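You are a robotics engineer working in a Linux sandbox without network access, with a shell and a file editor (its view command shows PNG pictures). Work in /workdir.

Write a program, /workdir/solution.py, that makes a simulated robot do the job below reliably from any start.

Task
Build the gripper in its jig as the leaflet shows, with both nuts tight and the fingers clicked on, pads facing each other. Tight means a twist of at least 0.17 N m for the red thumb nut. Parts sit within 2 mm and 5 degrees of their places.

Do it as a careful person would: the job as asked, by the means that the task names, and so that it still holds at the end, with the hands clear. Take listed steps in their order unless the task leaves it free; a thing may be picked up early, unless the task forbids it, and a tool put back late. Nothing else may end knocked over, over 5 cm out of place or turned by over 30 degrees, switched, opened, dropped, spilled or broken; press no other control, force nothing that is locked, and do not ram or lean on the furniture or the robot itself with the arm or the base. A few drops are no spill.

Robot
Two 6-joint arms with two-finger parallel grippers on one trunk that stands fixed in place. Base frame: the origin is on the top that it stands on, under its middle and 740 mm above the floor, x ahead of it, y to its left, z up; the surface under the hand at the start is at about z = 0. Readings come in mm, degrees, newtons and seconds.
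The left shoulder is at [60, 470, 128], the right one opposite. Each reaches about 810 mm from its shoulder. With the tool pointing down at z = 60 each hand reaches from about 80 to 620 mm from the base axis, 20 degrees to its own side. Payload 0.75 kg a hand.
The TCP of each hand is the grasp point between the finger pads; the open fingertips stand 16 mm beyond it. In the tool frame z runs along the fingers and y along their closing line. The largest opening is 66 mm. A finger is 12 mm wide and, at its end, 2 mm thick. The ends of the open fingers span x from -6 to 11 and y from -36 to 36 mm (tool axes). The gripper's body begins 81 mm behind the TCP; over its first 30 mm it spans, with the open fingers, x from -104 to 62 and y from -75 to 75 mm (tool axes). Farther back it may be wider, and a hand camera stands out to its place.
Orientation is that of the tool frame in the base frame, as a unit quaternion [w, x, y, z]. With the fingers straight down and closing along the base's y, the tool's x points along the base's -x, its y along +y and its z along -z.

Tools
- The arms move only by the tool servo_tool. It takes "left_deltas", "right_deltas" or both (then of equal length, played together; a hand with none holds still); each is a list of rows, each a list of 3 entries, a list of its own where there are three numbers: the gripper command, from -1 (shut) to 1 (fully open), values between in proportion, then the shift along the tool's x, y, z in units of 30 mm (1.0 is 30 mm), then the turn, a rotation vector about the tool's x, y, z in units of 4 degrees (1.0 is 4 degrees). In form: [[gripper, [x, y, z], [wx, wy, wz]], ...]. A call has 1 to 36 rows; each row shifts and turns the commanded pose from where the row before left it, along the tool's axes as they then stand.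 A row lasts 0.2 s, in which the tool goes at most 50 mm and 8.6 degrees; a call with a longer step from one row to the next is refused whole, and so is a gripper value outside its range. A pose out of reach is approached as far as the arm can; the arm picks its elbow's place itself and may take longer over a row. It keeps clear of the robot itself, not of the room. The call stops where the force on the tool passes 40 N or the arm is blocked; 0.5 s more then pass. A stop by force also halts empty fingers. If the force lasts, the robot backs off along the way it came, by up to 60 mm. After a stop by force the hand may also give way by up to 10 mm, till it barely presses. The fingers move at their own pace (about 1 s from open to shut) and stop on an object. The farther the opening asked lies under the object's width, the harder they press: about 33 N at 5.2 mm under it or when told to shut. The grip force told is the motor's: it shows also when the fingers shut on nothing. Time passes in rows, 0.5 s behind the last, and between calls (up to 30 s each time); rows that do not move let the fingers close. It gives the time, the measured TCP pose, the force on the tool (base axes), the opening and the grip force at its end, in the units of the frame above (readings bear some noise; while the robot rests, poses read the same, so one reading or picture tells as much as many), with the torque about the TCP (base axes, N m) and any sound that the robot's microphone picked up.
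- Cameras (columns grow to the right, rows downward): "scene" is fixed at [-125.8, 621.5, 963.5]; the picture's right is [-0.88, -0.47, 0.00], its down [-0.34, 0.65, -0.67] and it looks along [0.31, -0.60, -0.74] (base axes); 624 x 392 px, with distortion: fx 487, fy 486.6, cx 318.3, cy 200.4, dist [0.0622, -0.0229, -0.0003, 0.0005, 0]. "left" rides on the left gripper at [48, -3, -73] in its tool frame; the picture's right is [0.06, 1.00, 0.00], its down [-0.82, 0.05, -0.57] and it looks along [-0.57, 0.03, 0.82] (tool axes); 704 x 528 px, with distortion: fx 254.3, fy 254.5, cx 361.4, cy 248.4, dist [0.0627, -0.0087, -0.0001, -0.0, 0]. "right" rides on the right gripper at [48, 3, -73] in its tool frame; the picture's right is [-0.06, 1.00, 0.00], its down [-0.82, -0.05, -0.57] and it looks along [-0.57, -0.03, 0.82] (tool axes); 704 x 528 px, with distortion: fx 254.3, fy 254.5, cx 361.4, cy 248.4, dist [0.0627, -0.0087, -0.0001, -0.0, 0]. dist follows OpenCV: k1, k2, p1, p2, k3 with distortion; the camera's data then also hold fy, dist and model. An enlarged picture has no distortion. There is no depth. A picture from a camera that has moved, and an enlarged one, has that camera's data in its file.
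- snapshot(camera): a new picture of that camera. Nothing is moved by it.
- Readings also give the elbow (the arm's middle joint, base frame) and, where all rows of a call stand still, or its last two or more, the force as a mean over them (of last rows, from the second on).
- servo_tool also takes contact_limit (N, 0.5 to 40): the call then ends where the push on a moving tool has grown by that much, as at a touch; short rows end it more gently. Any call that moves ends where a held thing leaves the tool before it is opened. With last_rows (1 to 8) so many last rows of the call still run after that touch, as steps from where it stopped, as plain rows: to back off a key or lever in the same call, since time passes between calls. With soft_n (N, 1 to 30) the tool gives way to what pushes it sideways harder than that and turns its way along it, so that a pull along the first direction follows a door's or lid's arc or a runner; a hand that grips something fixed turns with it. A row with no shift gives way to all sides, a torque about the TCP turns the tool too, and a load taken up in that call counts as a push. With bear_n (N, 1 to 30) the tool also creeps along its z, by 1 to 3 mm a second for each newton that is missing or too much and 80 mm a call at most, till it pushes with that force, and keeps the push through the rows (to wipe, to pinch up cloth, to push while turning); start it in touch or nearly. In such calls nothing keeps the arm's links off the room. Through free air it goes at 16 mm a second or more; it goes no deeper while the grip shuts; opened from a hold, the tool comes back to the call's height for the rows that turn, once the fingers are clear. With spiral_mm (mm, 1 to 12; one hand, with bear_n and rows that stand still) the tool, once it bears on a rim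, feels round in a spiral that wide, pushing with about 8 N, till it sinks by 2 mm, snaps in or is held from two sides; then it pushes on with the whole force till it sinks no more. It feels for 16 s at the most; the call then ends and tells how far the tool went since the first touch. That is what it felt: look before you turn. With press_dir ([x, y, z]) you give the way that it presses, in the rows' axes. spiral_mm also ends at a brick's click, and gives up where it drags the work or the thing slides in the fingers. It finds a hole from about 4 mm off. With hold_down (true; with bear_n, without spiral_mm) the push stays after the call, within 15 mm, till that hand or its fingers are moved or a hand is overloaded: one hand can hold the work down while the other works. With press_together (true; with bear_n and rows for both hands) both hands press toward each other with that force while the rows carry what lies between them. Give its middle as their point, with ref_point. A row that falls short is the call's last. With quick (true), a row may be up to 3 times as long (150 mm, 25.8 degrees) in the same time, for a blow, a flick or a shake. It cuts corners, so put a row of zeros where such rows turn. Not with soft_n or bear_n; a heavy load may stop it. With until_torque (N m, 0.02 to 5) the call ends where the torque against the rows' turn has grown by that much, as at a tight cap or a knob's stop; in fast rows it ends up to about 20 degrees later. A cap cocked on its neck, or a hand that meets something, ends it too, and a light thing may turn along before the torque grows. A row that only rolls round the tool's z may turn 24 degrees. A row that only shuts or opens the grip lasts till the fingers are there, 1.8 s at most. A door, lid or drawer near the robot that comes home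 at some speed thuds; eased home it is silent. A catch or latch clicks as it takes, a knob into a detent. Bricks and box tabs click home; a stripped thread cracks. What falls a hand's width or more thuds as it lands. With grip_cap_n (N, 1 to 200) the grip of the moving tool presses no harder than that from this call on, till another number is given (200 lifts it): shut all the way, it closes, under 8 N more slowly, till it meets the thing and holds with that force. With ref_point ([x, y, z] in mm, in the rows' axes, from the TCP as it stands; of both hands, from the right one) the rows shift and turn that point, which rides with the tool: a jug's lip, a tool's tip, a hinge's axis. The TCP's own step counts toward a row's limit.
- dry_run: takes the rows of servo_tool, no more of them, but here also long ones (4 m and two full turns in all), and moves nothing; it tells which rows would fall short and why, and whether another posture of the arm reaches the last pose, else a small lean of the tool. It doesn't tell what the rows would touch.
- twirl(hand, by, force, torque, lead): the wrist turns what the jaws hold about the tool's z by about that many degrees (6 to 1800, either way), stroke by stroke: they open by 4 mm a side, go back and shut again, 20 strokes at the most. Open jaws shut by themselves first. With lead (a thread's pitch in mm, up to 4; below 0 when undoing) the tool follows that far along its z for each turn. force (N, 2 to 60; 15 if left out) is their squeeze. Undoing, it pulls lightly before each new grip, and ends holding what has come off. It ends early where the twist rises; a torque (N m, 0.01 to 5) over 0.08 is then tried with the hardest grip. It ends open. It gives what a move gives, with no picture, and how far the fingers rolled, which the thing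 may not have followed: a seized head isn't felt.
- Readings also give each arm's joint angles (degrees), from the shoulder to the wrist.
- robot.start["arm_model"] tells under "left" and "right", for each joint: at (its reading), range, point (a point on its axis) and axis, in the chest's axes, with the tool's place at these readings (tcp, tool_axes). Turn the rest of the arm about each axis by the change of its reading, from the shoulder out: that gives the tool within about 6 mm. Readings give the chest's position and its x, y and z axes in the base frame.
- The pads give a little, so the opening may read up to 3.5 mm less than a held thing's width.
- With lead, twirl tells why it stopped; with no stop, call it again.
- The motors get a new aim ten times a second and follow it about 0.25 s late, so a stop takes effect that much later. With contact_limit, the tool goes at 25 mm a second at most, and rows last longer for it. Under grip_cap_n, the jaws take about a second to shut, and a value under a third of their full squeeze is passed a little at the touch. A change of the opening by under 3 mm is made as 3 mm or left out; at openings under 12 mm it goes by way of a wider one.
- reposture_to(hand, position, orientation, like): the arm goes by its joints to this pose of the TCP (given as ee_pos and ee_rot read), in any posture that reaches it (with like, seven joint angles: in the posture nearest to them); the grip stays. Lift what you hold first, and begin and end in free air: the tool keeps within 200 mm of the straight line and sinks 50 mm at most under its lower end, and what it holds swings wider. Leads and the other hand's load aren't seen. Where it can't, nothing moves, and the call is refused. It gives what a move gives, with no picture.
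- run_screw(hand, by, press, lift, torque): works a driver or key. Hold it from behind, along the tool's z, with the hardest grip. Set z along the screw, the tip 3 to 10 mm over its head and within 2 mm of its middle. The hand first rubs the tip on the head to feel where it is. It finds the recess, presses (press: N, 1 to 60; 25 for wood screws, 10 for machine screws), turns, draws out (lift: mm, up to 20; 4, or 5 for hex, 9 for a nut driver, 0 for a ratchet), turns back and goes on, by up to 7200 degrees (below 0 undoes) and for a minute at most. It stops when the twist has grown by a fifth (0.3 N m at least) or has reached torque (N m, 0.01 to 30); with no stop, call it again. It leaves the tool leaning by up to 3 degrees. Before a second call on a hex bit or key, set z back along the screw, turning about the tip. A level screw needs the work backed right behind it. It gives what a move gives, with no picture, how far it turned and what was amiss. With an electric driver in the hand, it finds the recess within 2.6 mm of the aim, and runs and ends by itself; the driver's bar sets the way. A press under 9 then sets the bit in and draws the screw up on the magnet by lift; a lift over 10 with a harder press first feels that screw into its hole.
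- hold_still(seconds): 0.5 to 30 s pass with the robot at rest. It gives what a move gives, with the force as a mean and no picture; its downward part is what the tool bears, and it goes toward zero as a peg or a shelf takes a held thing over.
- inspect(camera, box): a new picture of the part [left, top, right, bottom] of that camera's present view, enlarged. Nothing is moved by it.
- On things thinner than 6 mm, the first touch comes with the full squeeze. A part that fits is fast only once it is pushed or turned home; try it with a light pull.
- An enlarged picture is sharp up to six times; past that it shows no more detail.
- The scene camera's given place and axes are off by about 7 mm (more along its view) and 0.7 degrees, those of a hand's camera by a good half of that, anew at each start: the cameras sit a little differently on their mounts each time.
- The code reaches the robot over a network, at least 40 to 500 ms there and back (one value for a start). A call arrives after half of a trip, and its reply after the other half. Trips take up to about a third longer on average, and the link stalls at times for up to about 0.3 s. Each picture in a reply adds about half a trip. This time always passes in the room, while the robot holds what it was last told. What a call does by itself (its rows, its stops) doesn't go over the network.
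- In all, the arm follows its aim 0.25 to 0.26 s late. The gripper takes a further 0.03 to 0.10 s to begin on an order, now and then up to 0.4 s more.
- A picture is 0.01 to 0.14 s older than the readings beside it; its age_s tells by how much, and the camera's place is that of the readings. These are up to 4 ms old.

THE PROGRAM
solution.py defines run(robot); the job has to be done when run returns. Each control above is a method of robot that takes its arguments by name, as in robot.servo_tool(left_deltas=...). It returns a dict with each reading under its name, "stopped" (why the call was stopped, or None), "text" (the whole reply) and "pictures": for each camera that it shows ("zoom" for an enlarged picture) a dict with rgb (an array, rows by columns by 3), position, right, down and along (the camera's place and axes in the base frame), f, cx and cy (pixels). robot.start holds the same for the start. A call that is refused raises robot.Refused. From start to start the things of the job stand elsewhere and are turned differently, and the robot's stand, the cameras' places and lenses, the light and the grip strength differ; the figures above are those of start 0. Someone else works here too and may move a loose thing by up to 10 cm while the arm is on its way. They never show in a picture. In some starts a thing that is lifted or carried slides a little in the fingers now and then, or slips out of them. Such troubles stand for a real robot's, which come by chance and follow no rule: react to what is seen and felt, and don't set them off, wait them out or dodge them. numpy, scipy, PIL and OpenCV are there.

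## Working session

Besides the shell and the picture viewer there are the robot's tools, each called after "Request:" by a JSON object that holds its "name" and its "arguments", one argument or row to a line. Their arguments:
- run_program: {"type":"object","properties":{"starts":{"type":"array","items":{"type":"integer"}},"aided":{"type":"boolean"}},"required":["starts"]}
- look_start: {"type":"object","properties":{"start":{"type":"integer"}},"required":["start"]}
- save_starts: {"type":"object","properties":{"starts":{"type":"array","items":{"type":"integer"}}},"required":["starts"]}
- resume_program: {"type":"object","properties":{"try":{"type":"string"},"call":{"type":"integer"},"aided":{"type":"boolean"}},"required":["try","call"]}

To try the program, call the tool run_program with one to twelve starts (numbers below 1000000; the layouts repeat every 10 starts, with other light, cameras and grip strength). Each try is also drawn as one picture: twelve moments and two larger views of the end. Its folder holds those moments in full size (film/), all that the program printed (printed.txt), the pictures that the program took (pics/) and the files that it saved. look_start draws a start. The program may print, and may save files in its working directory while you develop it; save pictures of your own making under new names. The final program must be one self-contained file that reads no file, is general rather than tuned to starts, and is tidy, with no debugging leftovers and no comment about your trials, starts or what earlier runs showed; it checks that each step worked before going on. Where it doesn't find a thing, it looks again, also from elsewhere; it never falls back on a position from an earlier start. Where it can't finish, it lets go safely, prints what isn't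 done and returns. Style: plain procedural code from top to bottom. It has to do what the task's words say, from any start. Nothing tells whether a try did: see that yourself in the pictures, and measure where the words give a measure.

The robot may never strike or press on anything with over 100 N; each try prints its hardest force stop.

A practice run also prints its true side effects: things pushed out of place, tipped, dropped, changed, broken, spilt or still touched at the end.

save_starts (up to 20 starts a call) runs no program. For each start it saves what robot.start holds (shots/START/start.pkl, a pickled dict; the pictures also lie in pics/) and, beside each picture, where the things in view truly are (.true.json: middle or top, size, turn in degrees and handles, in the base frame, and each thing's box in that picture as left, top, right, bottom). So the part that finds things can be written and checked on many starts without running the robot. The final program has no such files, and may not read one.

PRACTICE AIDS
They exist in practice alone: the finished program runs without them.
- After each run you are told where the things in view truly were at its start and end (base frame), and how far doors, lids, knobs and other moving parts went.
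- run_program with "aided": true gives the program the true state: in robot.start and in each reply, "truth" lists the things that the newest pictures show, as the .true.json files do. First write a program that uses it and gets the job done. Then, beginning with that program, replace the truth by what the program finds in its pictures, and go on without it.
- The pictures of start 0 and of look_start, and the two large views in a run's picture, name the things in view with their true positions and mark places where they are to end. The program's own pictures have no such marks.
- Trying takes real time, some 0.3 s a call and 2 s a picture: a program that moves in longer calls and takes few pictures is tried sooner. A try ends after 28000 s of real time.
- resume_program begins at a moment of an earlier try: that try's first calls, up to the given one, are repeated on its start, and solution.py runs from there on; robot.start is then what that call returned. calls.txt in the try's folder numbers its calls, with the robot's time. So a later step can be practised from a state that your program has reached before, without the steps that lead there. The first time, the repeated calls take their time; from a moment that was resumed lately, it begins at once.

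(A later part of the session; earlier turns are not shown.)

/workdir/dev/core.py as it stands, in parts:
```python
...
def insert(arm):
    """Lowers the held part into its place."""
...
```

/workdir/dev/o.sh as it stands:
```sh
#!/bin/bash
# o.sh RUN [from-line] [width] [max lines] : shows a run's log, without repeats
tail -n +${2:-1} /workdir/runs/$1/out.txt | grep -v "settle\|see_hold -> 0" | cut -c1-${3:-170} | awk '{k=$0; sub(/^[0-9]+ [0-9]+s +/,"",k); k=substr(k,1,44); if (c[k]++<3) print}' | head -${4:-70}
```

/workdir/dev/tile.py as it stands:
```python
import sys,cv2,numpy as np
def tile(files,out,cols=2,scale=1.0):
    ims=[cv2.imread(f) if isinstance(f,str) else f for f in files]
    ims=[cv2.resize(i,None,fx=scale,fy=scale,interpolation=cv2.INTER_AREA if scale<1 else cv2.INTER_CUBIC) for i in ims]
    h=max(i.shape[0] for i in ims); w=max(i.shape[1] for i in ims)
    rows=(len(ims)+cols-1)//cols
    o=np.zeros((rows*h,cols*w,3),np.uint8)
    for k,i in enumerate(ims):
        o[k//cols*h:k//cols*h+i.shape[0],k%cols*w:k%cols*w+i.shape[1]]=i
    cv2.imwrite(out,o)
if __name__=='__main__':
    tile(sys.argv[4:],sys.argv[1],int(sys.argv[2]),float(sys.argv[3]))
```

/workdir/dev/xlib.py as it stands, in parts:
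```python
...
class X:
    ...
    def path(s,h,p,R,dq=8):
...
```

```bash
cd /workdir; grep -v "settle\|see_hold -> 0" runs/032_start0/out.txt | cut -c1-200
```

```text
1047 0s insert 
1051 1617s   note_slide -> end 0 by -1.2 q 0.82 now -1.9 est-truth [ 1.7 -0.1 -0.3] yaw -90.0 tilt 0 
1051 1617s  anchor -> q 0.71 fix [0.2, -0.9, 0.5, 0.7, 0.2, 0.1] cpu 3
1061 1634s  press: short by [0.4, 0.1, 4.7] F [1.0, -1.0, 12.0] rel [17.7, 0.18, 88.3, -0.04, -0.43, -0.11]
1062 1640s   press: short by [0.2, -0.6, -2.8] F [-2.0, 10.0, -2.0] rel [18.23, -0.17, 81.49, 0.05, -1.48, 0.05]
1062 1640s  stir -> 2 F [-2.0, 10.0, -2.0] rel [18.23, -0.17, 81.49, 0.05, -1.48, 0.05] 
1064 1642s  press: short by [0.4, -0.5, 5.1] F [2.0, -14.0, 8.0] rel [17.39, -0.47, 79.82, -0.11, 0.23, -0.08]
1065 1643s click_on 
1066 1644s  press: short by [0.1, -2.8, 9.9] F [0.0, 0.0, 13.0] rel [17.59, -0.56, 79.61, -0.1, 0.23, 0.08]
1067 1645s  press: short by [-0.0, -3.9, 13.5] F [0.0, 1.0, 14.0] rel [17.74, -0.66, 79.53, -0.35, 0.15, 0.09]
1068 1647s     ! servo_tool None ['heard: snap']
1068 1647s  press: short by [0.2, -5.1, 16.1] F [0.0, -3.0, 17.0] rel [17.7, -0.72, 78.64, -0.43, 0.07, 0.09]
1073 1654s  note_slide -> end 0 by -1.2 q 0.67 now -3.1 est-truth [ 1.7 -0.4 -0.3] yaw -90.0 tilt 0 
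1073 1654s  note_slide -> end 1 by -0.4 q 0.68 now -1.1 est-truth [ 1.  -0.6 -0.3] yaw 90.0 tilt 0 
1073 1654s anchor -> q 0.69 fix [0.1, -0.4, 0.1, 0.2, 0.1, 0.1] cpu 3
1074 1654s measure -> q 0.89 d [-1.1, -0.3, -0.4, 0.1, 0.4, 0.1] est-truth [ 1.3 -0.1  0.4] yaw -90.0 tilt 0 
1074 1654s misfit -> finger off [0.4, 0.4, 1.3, -0.3, -0.1, 0.2] est-truth [ 1.3 -0.1  0.4] yaw -90.0 tilt 0 
1074 1654s note_slide -> end 0 by 0.4 q 0.89 now -2.7 est-truth [ 1.7  0.  -0.3] yaw -90.0 tilt 0 
1074 1654s CHECKPOINT finger0 1074
1074 1654s  plan -> finger right grip [0.0, 0.0, 27.0, 0.0, 120.0, 0.0] w 18.0 c 1.0 lean 43/60 last False to [234.1, -280.1, 0.0, 0.0, 0.0, 120.0] cpu 4
1074 1654s  pick 
1079 1671s   measure -> q 0.97 d [-0.4, 1.0, 0.2, 0.0, -0.4, -0.3] est-truth [-0.7  2.6 -0. ] yaw 170.0 tilt 103 
1084 1677s   measure -> q 0.93 d [0.1, 0.1, -0.1, 0.0, -0.0, 0.0] est-truth [-0.6  2.7 -0.1] yaw 170.0 tilt 103 
1095 1692s  set_down 
1104 1707s   press: short by [1.9, 1.2, 4.2] F [-4.0, -4.0, 15.0] rel [-228.24, -61.64, 1.66, 0.51, -0.86, 30.59]
1107 1711s  plan -> finger right grip [0.0, 0.0, 27.0, 180.0, 0.0, 0.0] w 18.0 c 0.6 lean 0/0 last True to [175.7, -70.0, 77.2, -0.0, -0.0, -90.5] 
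1107 1711s  pick 
1113 1725s   measure -> q 0.94 d [2.4, 0.0, 0.9, 0.1, -0.4, -0.0] est-truth [-1.8 -0.   0.9] yaw -59.0 tilt 0 
1118 1731s   measure -> q 0.93 d [0.1, -0.0, -0.0, 0.0, -0.0, 0.2] est-truth [-1.8 -0.1  0.9] yaw -59.0 tilt 0 
1123 1737s  insert 
1127 1743s    note_slide -> end 0 by -0.1 q 0.85 now -2.8 est-truth [ 1.7 -0.1 -0.3] yaw -90.0 tilt 0 
1127 1743s   anchor -> q 0.75 fix [-0.1, -0.6, -0.4, 0.4, 0.0, 0.0] cpu 3
1136 1758s   press: short by [0.3, 0.3, -2.1] F [-1.0, -6.0, -0.0] rel [-19.1, -0.25, 81.7, -2.67, 0.19, -179.89]
1137 1760s   press: short by [-0.1, 0.3, 4.4] F [1.0, 8.0, 5.0] rel [-18.41, -0.18, 79.12, 0.49, -0.54, -179.91]
1138 1761s  click_on 
1139 1762s   press: short by [1.8, 3.1, 7.4] F [1.0, 8.0, 14.0] rel [-19.16, 0.29, 78.53, 0.37, -0.42, -179.91]
1140 1763s      ! servo_tool None ['heard: snap']
1140 1763s   press: short by [2.3, 4.3, 9.8] F [2.0, 9.0, 18.0] rel [-20.16, 1.23, 77.65, 0.12, -0.16, -179.83]
1145 1769s   note_slide -> end 0 by 1.2 q 0.70 now -1.6 est-truth [ 1.7  1.1 -0.3] yaw -90.0 tilt 0 
1145 1769s   note_slide -> end 1 by -0.1 q 0.62 now -1.2 est-truth [ 1.   0.5 -0.3] yaw 90.0 tilt 0 
1145 1769s  anchor -> q 0.71 fix [0.1, -0.7, -0.4, 0.4, 0.1, -0.0] cpu 4
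1146 1769s  measure -> q 0.94 d [0.9, 0.7, 0.8, -0.2, 0.4, 0.0] est-truth [ 0.7 -0.2  0.5] yaw 90.0 tilt 0 
1146 1769s  misfit -> finger off [0.7, -0.4, 1.3, -0.3, -0.1, 0.2] est-truth [ 0.7 -0.2  0.5] yaw 90.0 tilt 0 
1146 1769s  note_slide -> end 1 by 0.7 q 0.94 now -0.5 est-truth [ 1.  -0.3 -0.3] yaw 90.0 tilt 0 
1146 1769s CHECKPOINT finger1 1146
1146 1769s grip_in_place 
1146 1769s  plan -> finger right grip [0.0, 0.0, 27.0, 0.0, 180.0, 0.0] w 18.0 c 0.6 lean 0/0 last True to [176.0, -31.6, 77.2, 0.0, 0.0, 89.5] 
1149 1776s  measure -> q 0.87 d [-0.9, -0.4, 0.8, 0.2, -0.0, -0.1] est-truth [ 0.8  0.6 -0. ] yaw -90.0 tilt 0 rel [17.93, 0.92, 77.98, -0.04, -0.22, -0.07] 
1154 1783s  measure -> q 0.89 d [0.4, 0.1, 0.3, -0.7, -0.1, 0.0] est-truth [1.2 1.  0.3] yaw -90.0 tilt 0 rel [18.05, 0.53, 78.31, -0.17, 0.49, -0.04] 
1164 1797s note_slide -> end 0 by 1.6 q 0.89 now 0.0 est-truth [ 1.7  2.8 -0.3] yaw -90.0 tilt 0 
1166 1799s  note_slide -> end 0 by 0.1 q 0.71 now 0.1 est-truth [ 1.7  0.9 -0.3] yaw -90.0 tilt 0 
1166 1799s  note_slide -> end 1 by 0.1 q 0.78 now -0.4 est-truth [ 1.  -0.3 -0.3] yaw 90.0 tilt 0 
1166 1799s anchor -> q 0.71 fix [0.1, -0.4, -0.7, 0.4, 0.0, 0.1] cpu 4
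1167 1799s measure -> q 0.88 d [-0.3, 0.0, 0.2, 0.2, 0.3, 0.0] est-truth [ 1.7  0.8 -0.5] yaw -90.0 tilt 0 rel [20.14, 0.27, 77.45, 0.28, -0.17, 0.02] 
1167 1799s misfit -> finger off [0.0, 0.3, 0.2, 0.3, -0.2, 0.0] est-truth [ 1.7  0.8 -0.5] yaw -90.0 tilt 0 
1167 1799s note_slide -> end 0 by 0.0 q 0.88 now 0.1 est-truth [ 1.7  0.9 -0.3] yaw -90.0 tilt 0 
1167 1799s recover 
1171 1809s recover 
1173 1811s END cpu 34
```

View /workdir/runs/032_start0/film.png

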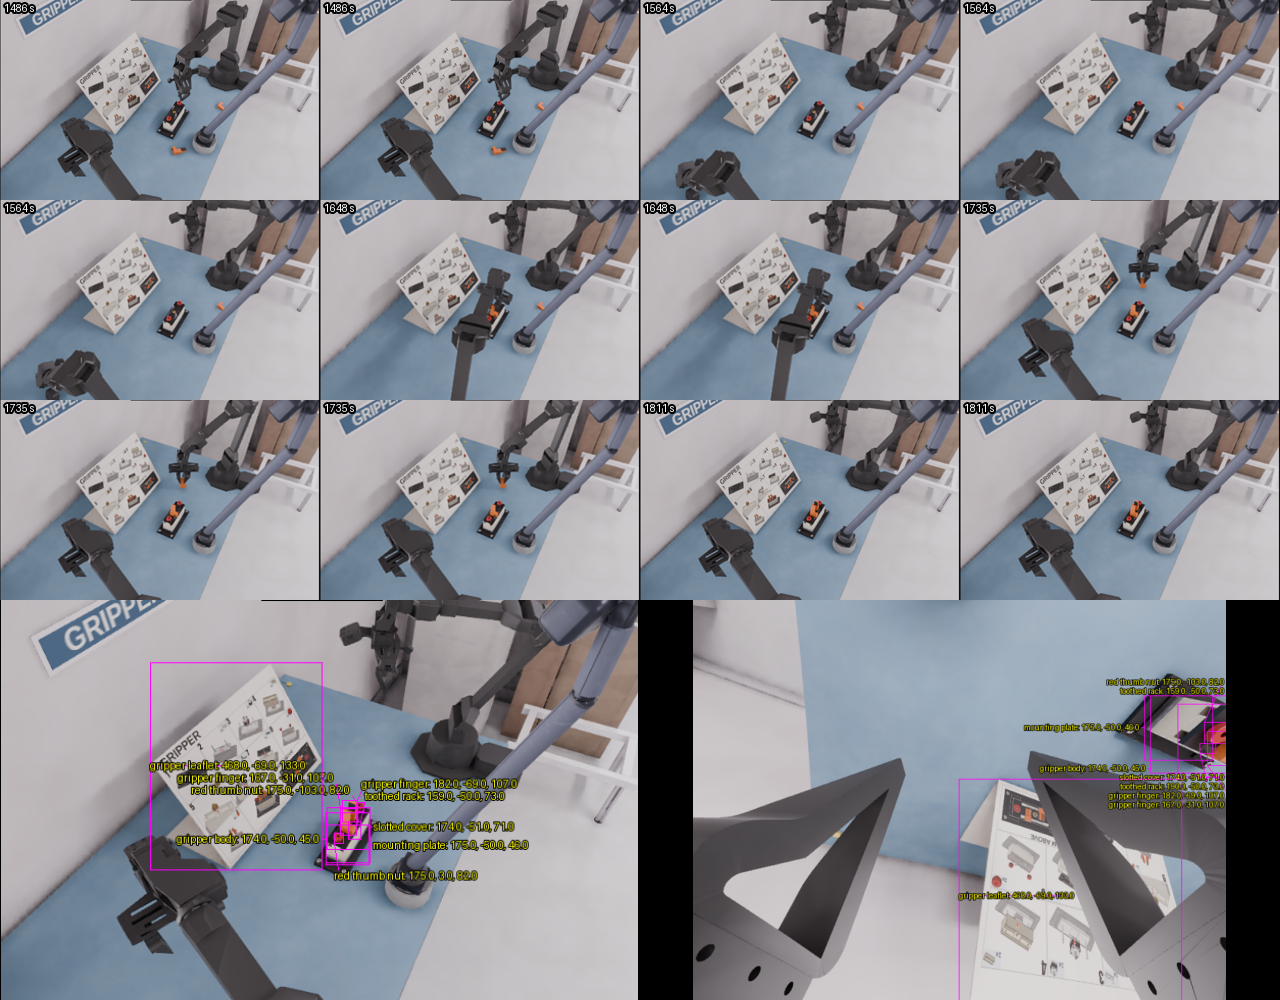

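```bash
cd /workdir/runs/032_start0; python /workdir/dev/tile.py /workdir/v/a.png 2 0.8 fits/1145_x.jpg fits/1146_finger.jpg fits/1149_finger.jpg fits/1167_finger.jpg; ls pics | tail -4
```

```text
1235_zoom.json
1235_zoom.png
1236_zoom.json
1236_zoom.png
```

View /workdir/v/a.png

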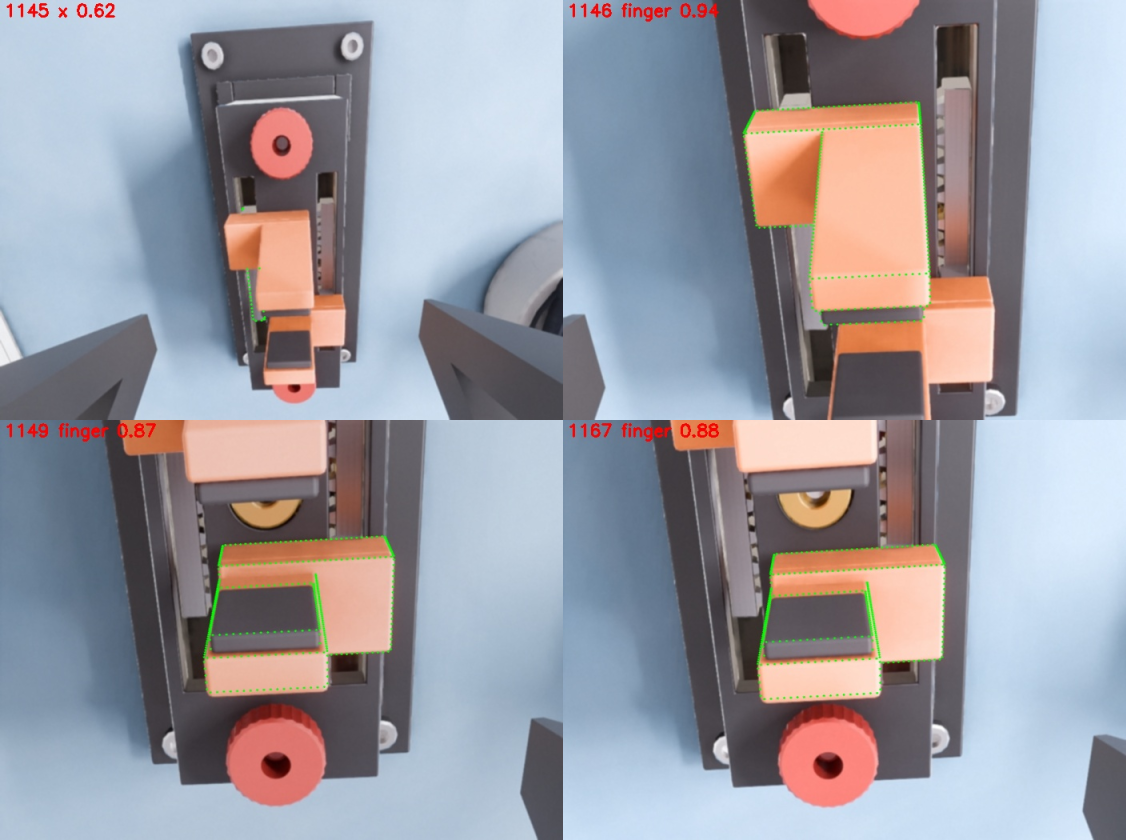

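```bash
cd /workdir; cat > solution.py <<'EOF'
import sys; sys.path.insert(0,'/workdir/dev')
from harness import full as run
EOF
cp solution.py dev/stub_full.py
```

```text
(no output)
```

Request:
{"name": "run_program", "arguments": {
  "starts": [10,11,12,13,14,15,16,17,18,19],
  "aided": true
}}

```text
start 10: the program ran to its end; ended at 1549 s after 766 calls; force stops 0; side effects: none; picture: runs/033_start10/film.png
truly, at the start (base frame, mm): mounting plate middle [264.0, 153.0, 36.0], turned 24.0 degrees; gripper motor middle [152.0, 218.0, 28.0], turned 4.0 degrees; gripper body middle [258.0, -181.0, 22.0], turned 180.0 degrees; brass pinion middle [104.0, -9.0, 10.0], turned -82.0 degrees; slotted cover middle [113.0, -267.0, 4.0], turned -120.0 degrees; toothed rack middle [20.0, 181.0, 16.0], turned -27.0 degrees; toothed rack middle [6.0, -165.0, 16.0], turned 57.0 degrees; red thumb nut middle [313.0, -299.0, 7.0], turned -98.0 degrees; gripper finger middle [-8.0, -246.0, 6.0], turned 170.0 degrees; red thumb nut middle [238.0, -75.0, 7.0], turned -178.0 degrees; gripper finger middle [85.0, 80.0, 6.0], turned -131.0 degrees
truly, at the end (base frame, mm): mounting plate middle [175.0, -50.0, 46.0], turned 90.0 degrees; gripper body middle [175.0, -50.0, 45.0], turned -90.0 degrees; brass pinion middle [175.0, -51.0, 67.0], turned 33.0 degrees; slotted cover middle [175.0, -51.0, 71.0], turned -90.0 degrees; toothed rack middle [190.0, -51.0, 73.0], turned 90.0 degrees; toothed rack middle [159.0, -51.0, 73.0], turned -90.0 degrees; red thumb nut middle [175.0, -103.0, 82.0], turned -164.0 degrees; gripper finger middle [182.0, -70.0, 107.0], turned 90.0 degrees; red thumb nut middle [175.0, 3.0, 82.0], turned -164.0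 degrees; gripper finger middle [167.0, -32.0, 107.0], turned -89.0 degrees; gripper leaflet middle [468.0, -69.0, 133.0], turned -92.0 degrees

start 11: the program ran to its end; ended at 879 s after 400 calls; force stops 0; side effects: none; picture: runs/033_start11/film.png
truly, at the start (base frame, mm): mounting plate middle [51.0, 165.0, 36.0], turned 151.0 degrees; gripper motor middle [0.0, -191.0, 28.0], turned -61.0 degrees; gripper body middle [292.0, -360.0, 22.0], turned -180.0 degrees; brass pinion middle [80.0, 43.0, 10.0], turned 143.0 degrees; slotted cover middle [120.0, -263.0, 4.0], turned 85.0 degrees; toothed rack middle [76.0, -48.0, 16.0], turned -20.0 degrees; toothed rack middle [54.0, 263.0, 16.0], turned 134.0 degrees; red thumb nut middle [271.0, 138.0, 7.0], turned -46.0 degrees; gripper finger middle [289.0, -187.0, 6.0], turned 169.0 degrees; red thumb nut middle [175.0, 86.0, 7.0], turned 144.0 degrees; gripper finger middle [49.0, -285.0, 6.0], turned 68.0 degrees
truly, at the end (base frame, mm): mounting plate middle [175.0, -50.0, 46.0], turned 90.0 degrees; gripper motor middle [175.0, -50.0, 47.0], turned -90.0 degrees; gripper body middle [175.0, -51.0, 45.0], turned -90.0 degrees; brass pinion middle [175.0, -50.0, 67.0], turned 150.0 degrees; slotted cover middle [120.0, -263.0, 4.0], turned 85.0 degrees; toothed rack middle [76.0, -48.0, 16.0], turned -20.0 degrees; toothed rack middle [54.0, 263.0, 16.0], turned 134.0 degrees; red thumb nut middle [271.0, 138.0, 7.0], turned -46.0 degrees; gripper finger middle [289.0, -187.0, 6.0], turned 169.0 degrees; red thumb nut middle [175.0, 86.0, 7.0], turned 144.0 degrees; gripper finger middle [49.0, -285.0, 6.0], turned 68.0 degrees; gripper leaflet middle [480.0, -43.0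, 133.0], turned -90.0 degrees

start 12: the program ran to its end; ended at 1415 s after 781 calls; force stops 0; side effects: none; picture: runs/033_start12/film.png
truly, at the start (base frame, mm): mounting plate middle [223.0, -124.0, 36.0], turned 6.0 degrees; gripper motor middle [177.0, -364.0, 28.0], turned -107.0 degrees; gripper body middle [-3.0, 291.0, 22.0], turned -70.0 degrees; brass pinion middle [145.0, -221.0, 10.0], turned 128.0 degrees; slotted cover middle [200.0, 308.0, 4.0], turned -57.0 degrees; toothed rack middle [154.0, -36.0, 16.0], turned -64.0 degrees; toothed rack middle [182.0, -287.0, 16.0], turned -15.0 degrees; red thumb nut middle [218.0, 142.0, 7.0], turned 30.0 degrees; gripper finger middle [127.0, 112.0, 6.0], turned -150.0 degrees; red thumb nut middle [157.0, 209.0, 7.0], turned -105.0 degrees; gripper finger middle [265.0, -33.0, 6.0], turned 124.0 degrees
truly, at the end (base frame, mm): mounting plate middle [75.0, 0.0, 46.0], turned -90.0 degrees; gripper body middle [75.0, 0.0, 45.0], turned 89.0 degrees; brass pinion middle [75.0, 0.0, 67.0], turned 121.0 degrees; slotted cover middle [75.0, 0.0, 71.0], turned -91.0 degrees; toothed rack middle [60.0, 0.0, 73.0], turned -91.0 degrees; toothed rack middle [90.0, -1.0, 73.0], turned 89.0 degrees; red thumb nut middle [75.0, 53.0, 82.0], turned 41.0 degrees; gripper finger middle [68.0, 19.0, 107.0], turned -90.0 degrees; red thumb nut middle [75.0, -53.0, 82.0], turned -128.0 degrees; gripper finger middle [82.0, -20.0, 107.0], turned 90.0 degrees; yellow plug middle [84.0, -606.0, 7.0], turned 90.0 degrees

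start 13: the program ran to its end; ended at 239 s after 122 calls; force stops 0; side effects: gr plate is still touched; picture: runs/033_start13/film.png
truly, at the start (base frame, mm): mounting plate middle [27.0, -285.0, 36.0], turned -129.0 degrees; gripper motor middle [226.0, -17.0, 28.0], turned -74.0 degrees; gripper body middle [14.0, 162.0, 22.0], turned 12.0 degrees; brass pinion middle [54.0, -172.0, 10.0], turned -108.0 degrees; slotted cover middle [183.0, 335.0, 4.0], turned -8.0 degrees; toothed rack middle [239.0, 189.0, 16.0], turned -6.0 degrees; toothed rack middle [253.0, -265.0, 16.0], turned 75.0 degrees; red thumb nut middle [227.0, -190.0, 7.0], turned 176.0 degrees; gripper finger middle [98.0, 239.0, 6.0], turned 15.0 degrees; gripper finger middle [143.0, 91.0, 6.0], turned -69.0 degrees
truly, at the end (base frame, mm): mounting plate middle [225.0, -342.0, 208.0], turned 122.0 degrees; gripper motor middle [226.0, -17.0, 28.0], turned -74.0 degrees; gripper body middle [14.0, 162.0, 22.0], turned 12.0 degrees; brass pinion middle [54.0, -172.0, 10.0], turned -108.0 degrees; slotted cover middle [183.0, 335.0, 4.0], turned -8.0 degrees; toothed rack middle [239.0, 189.0, 16.0], turned -6.0 degrees; gripper finger middle [98.0, 239.0, 6.0], turned 15.0 degrees; gripper finger middle [143.0, 91.0, 6.0], turned -69.0 degrees

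start 14: the program ran to its end; ended at 1797 s after 940 calls; force stops 0; side effects: none; picture: runs/033_start14/film.png
truly, at the start (base frame, mm): mounting plate middle [211.0, 126.0, 36.0], turned -112.0 degrees; gripper motor middle [-7.0, 255.0, 28.0], turned -170.0 degrees; gripper body middle [202.0, -215.0, 22.0], turned -101.0 degrees; brass pinion middle [86.0, -30.0, 10.0], turned 110.0 degrees; slotted cover middle [189.0, -409.0, 4.0], turned -91.0 degrees; toothed rack middle [57.0, 79.0, 16.0], turned 178.0 degrees; toothed rack middle [181.0, 275.0, 16.0], turned 174.0 degrees; red thumb nut middle [104.0, 230.0, 7.0], turned -47.0 degrees; gripper finger middle [287.0, -49.0, 6.0], turned -110.0 degrees; red thumb nut middle [121.0, -204.0, 7.0], turned -27.0 degrees; gripper finger middle [65.0, -289.0, 6.0], turned 36.0 degrees; gripper leaflet middle [473.0, -150.0, 133.0], turned -94.0 degrees; yellow plug middle [166.0, 555.0, 7.0], turned -90.0 degrees
truly, at the end (base frame, mm): mounting plate middle [175.0, -50.0, 46.0], turned -90.0 degrees; gripper motor middle [175.0, -50.0, 47.0], turned 180.0 degrees; gripper body middle [175.0, -50.0, 45.0], turned -90.0 degrees; brass pinion middle [175.0, -50.0, 67.0], turned -179.0 degrees; slotted cover middle [175.0, -50.0, 71.0], turned 90.0 degrees; toothed rack middle [159.0, -50.0, 73.0], turned -91.0 degrees; toothed rack middle [190.0, -51.0, 73.0], turned 90.0 degrees; red thumb nut middle [175.0, -103.0, 82.0], turned -69.0 degrees; gripper finger middle [168.0, -31.0, 107.0], turned -90.0 degrees; red thumb nut middle [175.0, 3.0, 82.0], turned 77.0 degrees; gripper finger middle [182.0, -70.0, 107.0], turned 90.0 degrees; yellow plug middle [166.0, 555.0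, 7.0], turned -90.0 degrees; gripper leaflet middle [473.0, -150.0, 133.0], turned -94.0 degrees

start 15: the program ran to its end; ended at 1335 s after 820 calls; force stops 0; side effects: none; picture: runs/033_start15/film.png
truly, at the start (base frame, mm): mounting plate middle [20.0, -154.0, 36.0], turned 26.0 degrees; gripper motor middle [172.0, -80.0, 28.0], turned 7.0 degrees; gripper body middle [160.0, 97.0, 22.0], turned -77.0 degrees; brass pinion middle [266.0, -214.0, 10.0], turned -84.0 degrees; slotted cover middle [11.0, 205.0, 4.0], turned -123.0 degrees; toothed rack middle [218.0, -146.0, 16.0], turned 156.0 degrees; toothed rack middle [170.0, -217.0, 16.0], turned -153.0 degrees; red thumb nut middle [145.0, -136.0, 7.0], turned -176.0 degrees; gripper finger middle [261.0, 275.0, 6.0], turned -164.0 degrees; red thumb nut middle [265.0, 162.0, 7.0], turned -179.0 degrees; gripper finger middle [241.0, -3.0, 6.0], turned -109.0 degrees
truly, at the end (base frame, mm): mounting plate middle [75.0, 0.0, 46.0], turned 90.0 degrees; gripper body middle [76.0, 1.0, 45.0], turned -90.0 degrees; brass pinion middle [75.0, 0.0, 67.0], turned -150.0 degrees; slotted cover middle [75.0, 0.0, 71.0], turned -90.0 degrees; toothed rack middle [60.0, 0.0, 73.0], turned -90.0 degrees; toothed rack middle [91.0, -1.0, 73.0], turned 90.0 degrees; red thumb nut middle [75.0, 53.0, 82.0], turned 1.0 degrees; gripper finger middle [82.0, -20.0, 107.0], turned 90.0 degrees; red thumb nut middle [75.0, -53.0, 82.0], turned -66.0 degrees; gripper finger middle [68.0, 19.0, 107.0], turned -90.0 degrees; yellow plug middle [84.0, -606.0, 7.0], turned 90.0 degrees

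start 16: the program ran to its end; ended at 261 s after 117 calls; force stops 0; side effects: none; picture: runs/033_start16/film.png
truly, at the start (base frame, mm): mounting plate middle [118.0, -219.0, 36.0], turned 87.0 degrees; gripper motor middle [236.0, -282.0, 28.0], turned -22.0 degrees; gripper body middle [75.0, 225.0, 22.0], turned 128.0 degrees; brass pinion middle [208.0, -23.0, 10.0], turned -134.0 degrees; slotted cover middle [213.0, 347.0, 4.0], turned -51.0 degrees; toothed rack middle [163.0, -348.0, 16.0], turned -86.0 degrees; toothed rack middle [272.0, -88.0, 16.0], turned 107.0 degrees; red thumb nut middle [219.0, 242.0, 7.0], turned 66.0 degrees; gripper finger middle [187.0, 53.0, 6.0], turned 133.0 degrees; red thumb nut middle [205.0, -135.0, 7.0], turned -141.0 degrees; gripper finger middle [233.0, 130.0, 6.0], turned -97.0 degrees; yellow plug middle [84.0, -606.0, 7.0], turned 90.0 degrees
truly, at the end (base frame, mm): mounting plate middle [118.0, -219.0, 36.0], turned 87.0 degrees; gripper motor middle [236.0, -282.0, 28.0], turned -22.0 degrees; gripper body middle [75.0, 225.0, 22.0], turned 128.0 degrees; brass pinion middle [208.0, -23.0, 10.0], turned -134.0 degrees; slotted cover middle [213.0, 347.0, 4.0], turned -51.0 degrees; toothed rack middle [163.0, -348.0, 16.0], turned -86.0 degrees; toothed rack middle [272.0, -88.0, 16.0], turned 107.0 degrees; red thumb nut middle [219.0, 242.0, 7.0], turned 66.0 degrees; gripper finger middle [187.0, 53.0, 6.0], turned 133.0 degrees; red thumb nut middle [205.0, -135.0, 7.0], turned -141.0 degrees; gripper finger middle [233.0, 130.0, 6.0], turned -97.0 degrees; yellow plug middle [84.0, -606.0, 7.0], turned 90.0 degrees

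start 17: the program ran to its end; ended at 1566 s after 872 calls; force stops 0; side effects: none; picture: runs/033_start17/film.png
truly, at the start (base frame, mm): mounting plate middle [119.0, -169.0, 36.0], turned -37.0 degrees; gripper motor middle [205.0, -328.0, 28.0], turned -102.0 degrees; gripper body middle [8.0, 296.0, 22.0], turned 123.0 degrees; brass pinion middle [273.0, -102.0, 10.0], turned 156.0 degrees; slotted cover middle [206.0, 296.0, 4.0], turned 16.0 degrees; toothed rack middle [-5.0, -88.0, 16.0], turned 141.0 degrees; toothed rack middle [74.0, -292.0, 16.0], turned -73.0 degrees; red thumb nut middle [155.0, 59.0, 7.0], turned 36.0 degrees; gripper finger middle [253.0, 13.0, 6.0], turned -33.0 degrees; red thumb nut middle [289.0, -262.0, 7.0], turned -37.0 degrees; gripper finger middle [23.0, 193.0, 6.0], turned 179.0 degrees
truly, at the end (base frame, mm): mounting plate middle [75.0, 0.0, 46.0], turned -90.0 degrees; gripper body middle [75.0, 0.0, 45.0], turned -90.0 degrees; brass pinion middle [75.0, 0.0, 67.0], turned -152.0 degrees; slotted cover middle [75.0, 0.0, 71.0], turned 90.0 degrees; toothed rack middle [60.0, 1.0, 73.0], turned -90.0 degrees; toothed rack middle [90.0, 0.0, 73.0], turned 90.0 degrees; red thumb nut middle [75.0, 53.0, 82.0], turned -105.0 degrees; gripper finger middle [68.0, 20.0, 107.0], turned -90.0 degrees; red thumb nut middle [75.0, -53.0, 82.0], turned 133.0 degrees; gripper finger middle [82.0, -19.0, 107.0], turned 90.0 degrees; yellow plug middle [84.0, -606.0, 7.0], turned 90.0 degrees

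start 18: the program ran to its end; ended at 231 s after 131 calls; force stops 0; side effects: none; picture: runs/033_start18/film.png
truly, at the start (base frame, mm): mounting plate middle [192.0, 129.0, 36.0], turned -76.0 degrees; gripper motor middle [297.0, 107.0, 28.0], turned 161.0 degrees; gripper body middle [17.0, 253.0, 22.0], turned 75.0 degrees; brass pinion middle [150.0, -44.0, 10.0], turned -8.0 degrees; slotted cover middle [197.0, 286.0, 4.0], turned -76.0 degrees; toothed rack middle [250.0, -260.0, 16.0], turned -46.0 degrees; toothed rack middle [264.0, -165.0, 16.0], turned 91.0 degrees; red thumb nut middle [272.0, 342.0, 7.0], turned -41.0 degrees; gripper finger middle [254.0, -94.0, 6.0], turned -31.0 degrees; red thumb nut middle [127.0, -112.0, 7.0], turned -70.0 degrees; gripper finger middle [281.0, 11.0, 6.0], turned -99.0 degrees
truly, at the end (base frame, mm): mounting plate middle [192.0, 129.0, 36.0], turned -76.0 degrees; gripper motor middle [297.0, 107.0, 28.0], turned 161.0 degrees; gripper body middle [17.0, 253.0, 22.0], turned 75.0 degrees; brass pinion middle [150.0, -44.0, 10.0], turned -8.0 degrees; slotted cover middle [197.0, 286.0, 4.0], turned -76.0 degrees; toothed rack middle [250.0, -260.0, 16.0], turned -46.0 degrees; toothed rack middle [264.0, -165.0, 16.0], turned 91.0 degrees; red thumb nut middle [272.0, 342.0, 7.0], turned -41.0 degrees; gripper finger middle [254.0, -94.0, 6.0], turned -31.0 degrees; red thumb nut middle [127.0, -112.0, 7.0], turned -70.0 degrees; gripper finger middle [281.0, 11.0, 6.0], turned -99.0 degrees; yellow plug middle [84.0, -606.0, 7.0], turned 90.0 degrees

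start 19: the program ran to its end; ended at 1802 s after 945 calls; force stops 0; side effects: none; picture: runs/033_start19/film.png
truly, at the start (base frame, mm): mounting plate middle [328.0, 261.0, 36.0], turned -168.0 degrees; gripper motor middle [100.0, 253.0, 28.0], turned 11.0 degrees; gripper body middle [203.0, -349.0, 22.0], turned -105.0 degrees; brass pinion middle [174.0, -178.0, 10.0], turned -119.0 degrees; slotted cover middle [69.0, -173.0, 4.0], turned 30.0 degrees; toothed rack middle [92.0, 9.0, 16.0], turned 19.0 degrees; toothed rack middle [267.0, 173.0, 16.0], turned -93.0 degrees; red thumb nut middle [246.0, -208.0, 7.0], turned -73.0 degrees; gripper finger middle [99.0, 139.0, 6.0], turned 52.0 degrees; gripper finger middle [313.0, -101.0, 6.0], turned -173.0 degrees; gripper leaflet middle [491.0, -69.0, 133.0], turned -82.0 degrees
truly, at the end (base frame, mm): mounting plate middle [175.0, -50.0, 46.0], turned 90.0 degrees; gripper body middle [175.0, -50.0, 45.0], turned -90.0 degrees; brass pinion middle [175.0, -50.0, 67.0], turned 33.0 degrees; slotted cover middle [175.0, -50.0, 71.0], turned 90.0 degrees; toothed rack middle [160.0, -51.0, 73.0], turned -90.0 degrees; toothed rack middle [190.0, -51.0, 73.0], turned 89.0 degrees; red thumb nut middle [175.0, 3.0, 82.0], turned 71.0 degrees; gripper finger middle [182.0, -70.0, 107.0], turned 90.0 degrees; red thumb nut middle [175.0, -103.0, 82.0], turned 95.0 degrees; gripper finger middle [168.0, -32.0, 107.0], turned -90.0 degrees; gripper leaflet middle [491.0, -69.0, 133.0], turned -82.0 degrees
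```

```bash
cd /workdir; for d in runs/033*; do echo "== $d"; grep "PRINT\|CHECKPOINT\|Error\|END" $d/out.txt | cut -c1-150 | awk '/CHECKPOINT/{printf "%s@%s/%s ", $4,$1,$2; next}{print "\n" $0}' | grep -v '^$' | head -24; done
```

```text
== runs/033_start10
survey@80/180s plate0@116/244s 
119 255s  PRINT Trying again: the motor is not where it was
motor0@165/342s body0@214/426s pinion0@256/512s rack0@289/574s rack1@333/660s cover0@372/732s nut0@487/970s nut1@587/1195s finger0@689/1393s finger1@760/1535s 
760 1535s PRINT The gripper is built.
766 1549s END cpu 202
== runs/033_start11
survey@140/276s 
158 313s  PRINT Trying again: the arm was stopped: stopped in row 5 (left hand): the held thing left the tool; the commanded pose is now the measured 
176 348s  PRINT Trying again: the arm was stopped: stopped in row 6 (left hand): the held thing left the tool; the commanded pose is now the measured 
plate0@211/403s motor0@247/466s body0@294/542s pinion0@330/610s 
336 624s  PRINT Trying again: no way to bring the rack to its place
340 624s  PRINT Trying again: no way to bring the rack to its place
344 624s  PRINT Trying again: no way to bring the rack to its place
348 624s  PRINT Trying again: no way to bring the rack to its place
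352 624s  PRINT Trying again: no way to bring the rack to its place
356 624s  PRINT Trying again: no way to bring the rack to its place
360 624s  PRINT Trying again: no way to bring the rack to its place
364 624s  PRINT Trying again: no way to bring the rack to its place
368 624s  PRINT Trying again: no way to bring the rack to its place
372 624s  PRINT Trying again: no way to bring the rack to its place
376 624s  PRINT Trying again: no way to bring the rack to its place
380 624s  PRINT Trying again: no way to bring the rack to its place
384 624s  PRINT Trying again: no way to bring the rack to its place
388 624s  PRINT Trying again: no way to bring the rack to its place
392 624s  PRINT Trying again: no way to bring the rack to its place
396 624s  PRINT Trying again: no way to bring the rack to its place
396 624s PRINT Stopped, because the rack could not be fitted. Not done: fit the rack, fit the second rack, fit the cover, fit the nut, fit the second 
400 879s END cpu 366
== runs/033_start12
survey@79/176s plate0@113/239s motor0@143/288s body0@185/364s pinion0@220/422s rack0@265/495s rack1@306/557s cover0@344/619s nut0@470/854s nut1@583/1066s finger0@679/1241s finger1@751/1362s 
775 1402s PRINT The gripper is built.
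781 1415s END cpu 219
== runs/033_start13
survey@79/159s 
101 205s  PRINT Trying again: the plate is not seen in the hand
111 221s PRINT Stopped, because the plate is not seen in the hand. Not done: fit the plate, fit the motor, fit the body, fit the pinion, fit the rack,
118 231s PRINT While withdrawing: the plate is not seen in the hand
122 239s END cpu 89
== runs/033_start14
survey@146/292s plate0@181/350s motor0@220/423s body0@270/508s pinion0@313/594s rack0@352/665s rack1@392/738s cover0@475/857s nut0@585/1089s nut1@725/1378s finger0@838/1601s finger1@916/1749s 
934 1780s PRINT The gripper is built.
940 1796s END cpu 227
== runs/033_start15
survey@72/150s plate0@112/207s motor0@147/267s body0@195/343s pinion0@237/406s rack0@274/455s rack1@307/499s cover0@343/552s nut0@455/758s 
466 778s  PRINT Trying again: the nut has shifted
474 787s  PRINT Trying again: the nut is not where it was
nut1@601/997s finger0@709/1159s 
715 1175s  PRINT Trying again: the finger needs another grip
finger1@789/1288s 
814 1322s PRINT The gripper is built.
820 1335s END cpu 227
== runs/033_start16
111 247s PRINT Stopped, because no place to look from. Not done: find the parts, fit the plate, fit the motor, fit the body, fit the pinion, fit the r
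117 260s END cpu 85
== runs/033_start17
survey@105/222s plate0@134/281s motor0@168/335s body0@209/410s pinion0@247/475s rack0@322/591s rack1@357/646s cover0@401/722s nut0@536/970s nut1@662/1203s finger0@733/1321s finger1@839/1510s 
866 1552s PRINT The gripper is built.
872 1566s END cpu 243
== runs/033_start18
125 222s PRINT Stopped, because a pinion is nowhere to be seen. Not done: find the parts, fit the plate, fit the motor, fit the body, fit the pinion, 
131 231s END cpu 63
== runs/033_start19
survey@78/168s plate0@122/255s motor0@154/310s body0@199/386s pinion0@232/449s rack0@271/513s rack1@315/598s 
320 614s  PRINT Trying again: the cover needs another grip
354 670s  PRINT Trying again: the cover does not sit right
392 744s  PRINT Trying again: the cover does not sit right
cover0@435/828s nut0@541/1060s 
558 1084s  PRINT Trying again: the arm fell short
nut1@703/1342s 
735 1412s  PRINT Trying again: the finger needs another grip
finger0@833/1589s finger1@911/1736s 
939 1788s PRINT The gripper is built.
945 1802s END cpu 261
```

```bash
cd /workdir; for s in 16 18; do echo "=== $s"; dev/o.sh 033_start$s 1 190 50; done
```

```text
=== 16
64 115s  calibrate_on_jig -> [[-1.2, 0.3, -0.2, 3.7, -0.3, -0.5, 2.7, -2.1, -6.6], [-0.5, -0.2, -0.4, 1.8, -0.2, 1.5, 1.9, 1.6, 16.5]] cpu 23
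64 115s  seek -> body [78.0, 229.0, 22.0] 0.92 est-truth [3.2 3.9 0.2] yaw 128.0 tilt 0 cpu 5
64 115s  seek -> plate [121.0, -216.0, 36.0] 0.83 est-truth [3.1 3.1 0.1] yaw 87.0 tilt 0 cpu 3
64 115s  seek -> cover [216.0, 351.0, 3.0] 0.85 est-truth [ 3.2  3.7 -0.6] yaw -51.0 tilt 0 cpu 3
64 115s  seek -> finger [190.0, 56.0, 6.0] 0.82 est-truth [2.6 3.2 0.1] yaw 133.0 tilt 103 
64 115s  seek -> finger [235.0, 133.0, 6.0] 0.80 est-truth [2.5 3.5 0.1] yaw -97.0 tilt 103 
64 115s   confirm ('motor', [240.0, -278.0, 27.0], np.float64(0.72))
69 156s   confirm -> 0.94 
69 156s  seek -> motor [240.0, -279.0, 29.0] 0.94 est-truth [3.9 3.2 0.6] yaw -22.0 tilt 0 
69 156s   confirm ('pinion', [210.0, -19.0, 10.0], np.float64(0.72))
72 162s   confirm -> 0.64 
72 162s  seek -> pinion [211.0, -19.0, 10.0] 0.64 est-truth [2.7 3.5 0.4] yaw -134.0 tilt 0 
72 162s  seek -> nut [208.0, -130.0, 7.0] 0.91 est-truth [ 3.   5.4 -0. ] yaw -141.0 tilt 0 
72 162s  seek -> nut [221.0, 247.0, 7.0] 0.92 est-truth [ 1.5  4.5 -0. ] yaw 66.0 tilt 0 
72 162s   confirm ('rack', [167.0, -346.0, 16.0], np.float64(0.7))
75 172s   confirm -> 0.69 
75 172s  seek -> rack [167.0, -345.0, 16.0] 0.69 est-truth [3.7 3.1 0.3] yaw -86.0 tilt 0 cpu 6
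75 172s   confirm ('rack', [276.0, -84.0, 16.0], np.float64(0.68))
86 195s   confirm ('rack', [282.0, -109.0, 16.0], np.float64(0.5))
99 221s   confirm ('rack', [-163.0, 154.0, 16.0], np.float64(0.3))
111 247s   confirm ('rack', [-127.0, 54.0, 16.0], np.float64(0.38))
111 247s    confirm TROUBLE no place to look from
111 247s   seek TROUBLE no place to look from
111 247s  survey TROUBLE no place to look from
111 247s PRINT Stopped, because no place to look from. Not done: find the parts, fit the plate, fit the motor, fit the body, fit the pinion, fit the rack, fit the second rack, fit the cover,
111 247s recover 
115 258s recover 
117 260s END cpu 85
=== 18
68 113s  calibrate_on_jig -> [[0.6, -0.7, 0.2, -1.7, 0.8, 1.4, -0.4, -0.6, -4.5], [0.1, -0.5, -0.0, 0.5, 0.5, -0.5, -1.5, -2.9, -2.3]] cpu 22
68 113s  seek -> body [15.0, 253.0, 22.0] 0.88 est-truth [-1.7 -0.2  0. ] yaw 75.0 tilt 0 cpu 5
68 113s  seek -> plate [189.0, 129.0, 36.0] 0.86 est-truth [-2.5  0.1  0.2] yaw -76.0 tilt 0 cpu 3
68 113s  seek -> cover [194.0, 285.0, 4.0] 0.77 est-truth [-2.5 -0.9 -0.4] yaw -76.0 tilt 0 cpu 4
68 113s  seek -> finger [251.0, -95.0, 6.0] 0.82 est-truth [-2.6 -1.   0.1] yaw -31.0 tilt 103 cpu 3
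68 113s  seek -> finger [279.0, 10.0, 6.0] 0.80 est-truth [-1.8 -0.7  0.1] yaw -99.0 tilt 103 cpu 3
68 113s  seek -> motor [295.0, 107.0, 27.0] 0.75 est-truth [-2.  -0.3 -0.5] yaw 161.0 tilt 0 
68 113s   confirm ('pinion', [148.0, -44.0, 10.0], np.float64(0.72))
125 222s   seek TROUBLE a pinion is nowhere to be seen
125 222s  survey TROUBLE a pinion is nowhere to be seen
125 222s PRINT Stopped, because a pinion is nowhere to be seen. Not done: find the parts, fit the plate, fit the motor, fit the body, fit the pinion, fit the rack, fit the second rack, fit t
125 222s recover 
129 229s recover 
131 231s END cpu 63
```

```bash
cd /workdir; dev/o.sh 033_start13 1 190 60
```

```text
66 98s  calibrate_on_jig -> [[-0.9, 0.1, -0.3, 1.0, -1.2, 0.6, -0.7, 2.1, -2.2], [-0.1, 0.3, -0.2, -1.9, 2.1, -1.8, -0.8, -4.1, 5.0]] cpu 24
66 98s  seek -> body [15.0, 161.0, 22.0] 0.84 est-truth [ 1.2 -0.6  0.1] yaw 12.0 tilt 0 cpu 5
66 98s  seek -> plate [24.0, -286.0, 36.0] 0.78 est-truth [-3.  -0.8  0.3] yaw -129.0 tilt 0 cpu 4
66 98s  seek -> cover [186.0, 334.0, 4.0] 0.89 est-truth [ 3.  -0.9  0.2] yaw -8.0 tilt 0 cpu 3
66 98s  seek -> finger [143.0, 88.0, 6.0] 0.81 est-truth [ 0.1 -2.7  0.1] yaw -69.0 tilt 103 
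66 98s  seek -> finger [100.0, 238.0, 6.0] 0.88 est-truth [ 1.8 -0.8  0. ] yaw 15.0 tilt 103 
66 98s  seek -> motor [225.0, -20.0, 27.0] 0.83 est-truth [-0.8 -2.8 -0.5] yaw -74.0 tilt 0 
66 98s   confirm ('pinion', [52.0, -174.0, 10.0], np.float64(0.73))
71 139s   confirm -> 0.7 
71 139s  seek -> pinion [51.0, -172.0, 10.0] 0.70 est-truth [-2.8 -0.3  0.1] yaw -108.0 tilt 0 
71 139s  seek -> nut [-107.0, 208.0, 7.0] 0.90 est-truth [-333.7  398.5   -0. ] yaw 176.0 tilt 0 
71 139s  seek -> nut [224.0, -194.0, 7.0] 0.88 est-truth [-3.1 -4.  -0. ] yaw 176.0 tilt 0 
71 139s   confirm ('rack', [251.0, -268.0, 16.0], np.float64(0.72))
74 149s   confirm -> 0.78 
74 149s  seek -> rack [250.0, -268.0, 16.0] 0.78 est-truth [-3.1 -3.3  0.2] yaw 75.0 tilt 0 cpu 6
74 149s   confirm ('rack', [241.0, 188.0, 16.0], np.float64(0.69))
79 159s   confirm -> 0.81 
79 159s  seek -> rack [241.0, 187.0, 17.0] 0.81 est-truth [ 2.1 -2.2  0.8] yaw -6.0 tilt 0 cpu 5
79 159s CHECKPOINT survey 79
82 174s  plan -> plate right grip [-53.0, 1.2, 44.1, -121.0, -121.0, -12.7] w 5.8 c 12.3 lean 12/12 last True to [74.2, -0.9, 10.0, 0.0, 0.0, 89.4] cpu 11
82 174s  pick 
85 179s   measure -> q 0.77 d [-0.5, 0.8, 0.2, -0.1, -0.5, 0.1] est-truth [-3.8  0.1  0.4] yaw -129.0 tilt 0 
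90 186s   measure -> q 0.81 d [-0.2, 0.2, -0.0, -0.0, 0.0, 0.0] est-truth [-4.   0.3  0.4] yaw -129.0 tilt 0 
95 194s   see_hold -> 1.65 q 0.85 d [0.6, 0.5, -0.8, 0.5, -0.4, -0.1] gap 5.0 est-truth [-4.4  0.3  0.6] yaw -129.0 tilt 1 
95 194s  insert 
101 205s    see_hold TROUBLE the plate is not seen in the hand
101 205s   insert TROUBLE the plate is not seen in the hand
101 205s  PRINT Trying again: the plate is not seen in the hand
101 205s  recover 
101 205s  recover 
105 213s   set_down 
111 221s     see_hold TROUBLE the plate is not seen in the hand
111 221s    set_down TROUBLE the plate is not seen in the hand
111 221s   recover TROUBLE the plate is not seen in the hand
111 221s  fit_part TROUBLE the plate is not seen in the hand
111 221s PRINT Stopped, because the plate is not seen in the hand. Not done: fit the plate, fit the motor, fit the body, fit the pinion, fit the rack, fit the second rack, fit the cover, fit
111 221s recover 
115 229s  set_down 
118 231s    see_hold TROUBLE the plate is not seen in the hand
118 231s   set_down TROUBLE the plate is not seen in the hand
118 231s  recover TROUBLE the plate is not seen in the hand
118 231s PRINT While withdrawing: the plate is not seen in the hand
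122 239s END cpu 89
```

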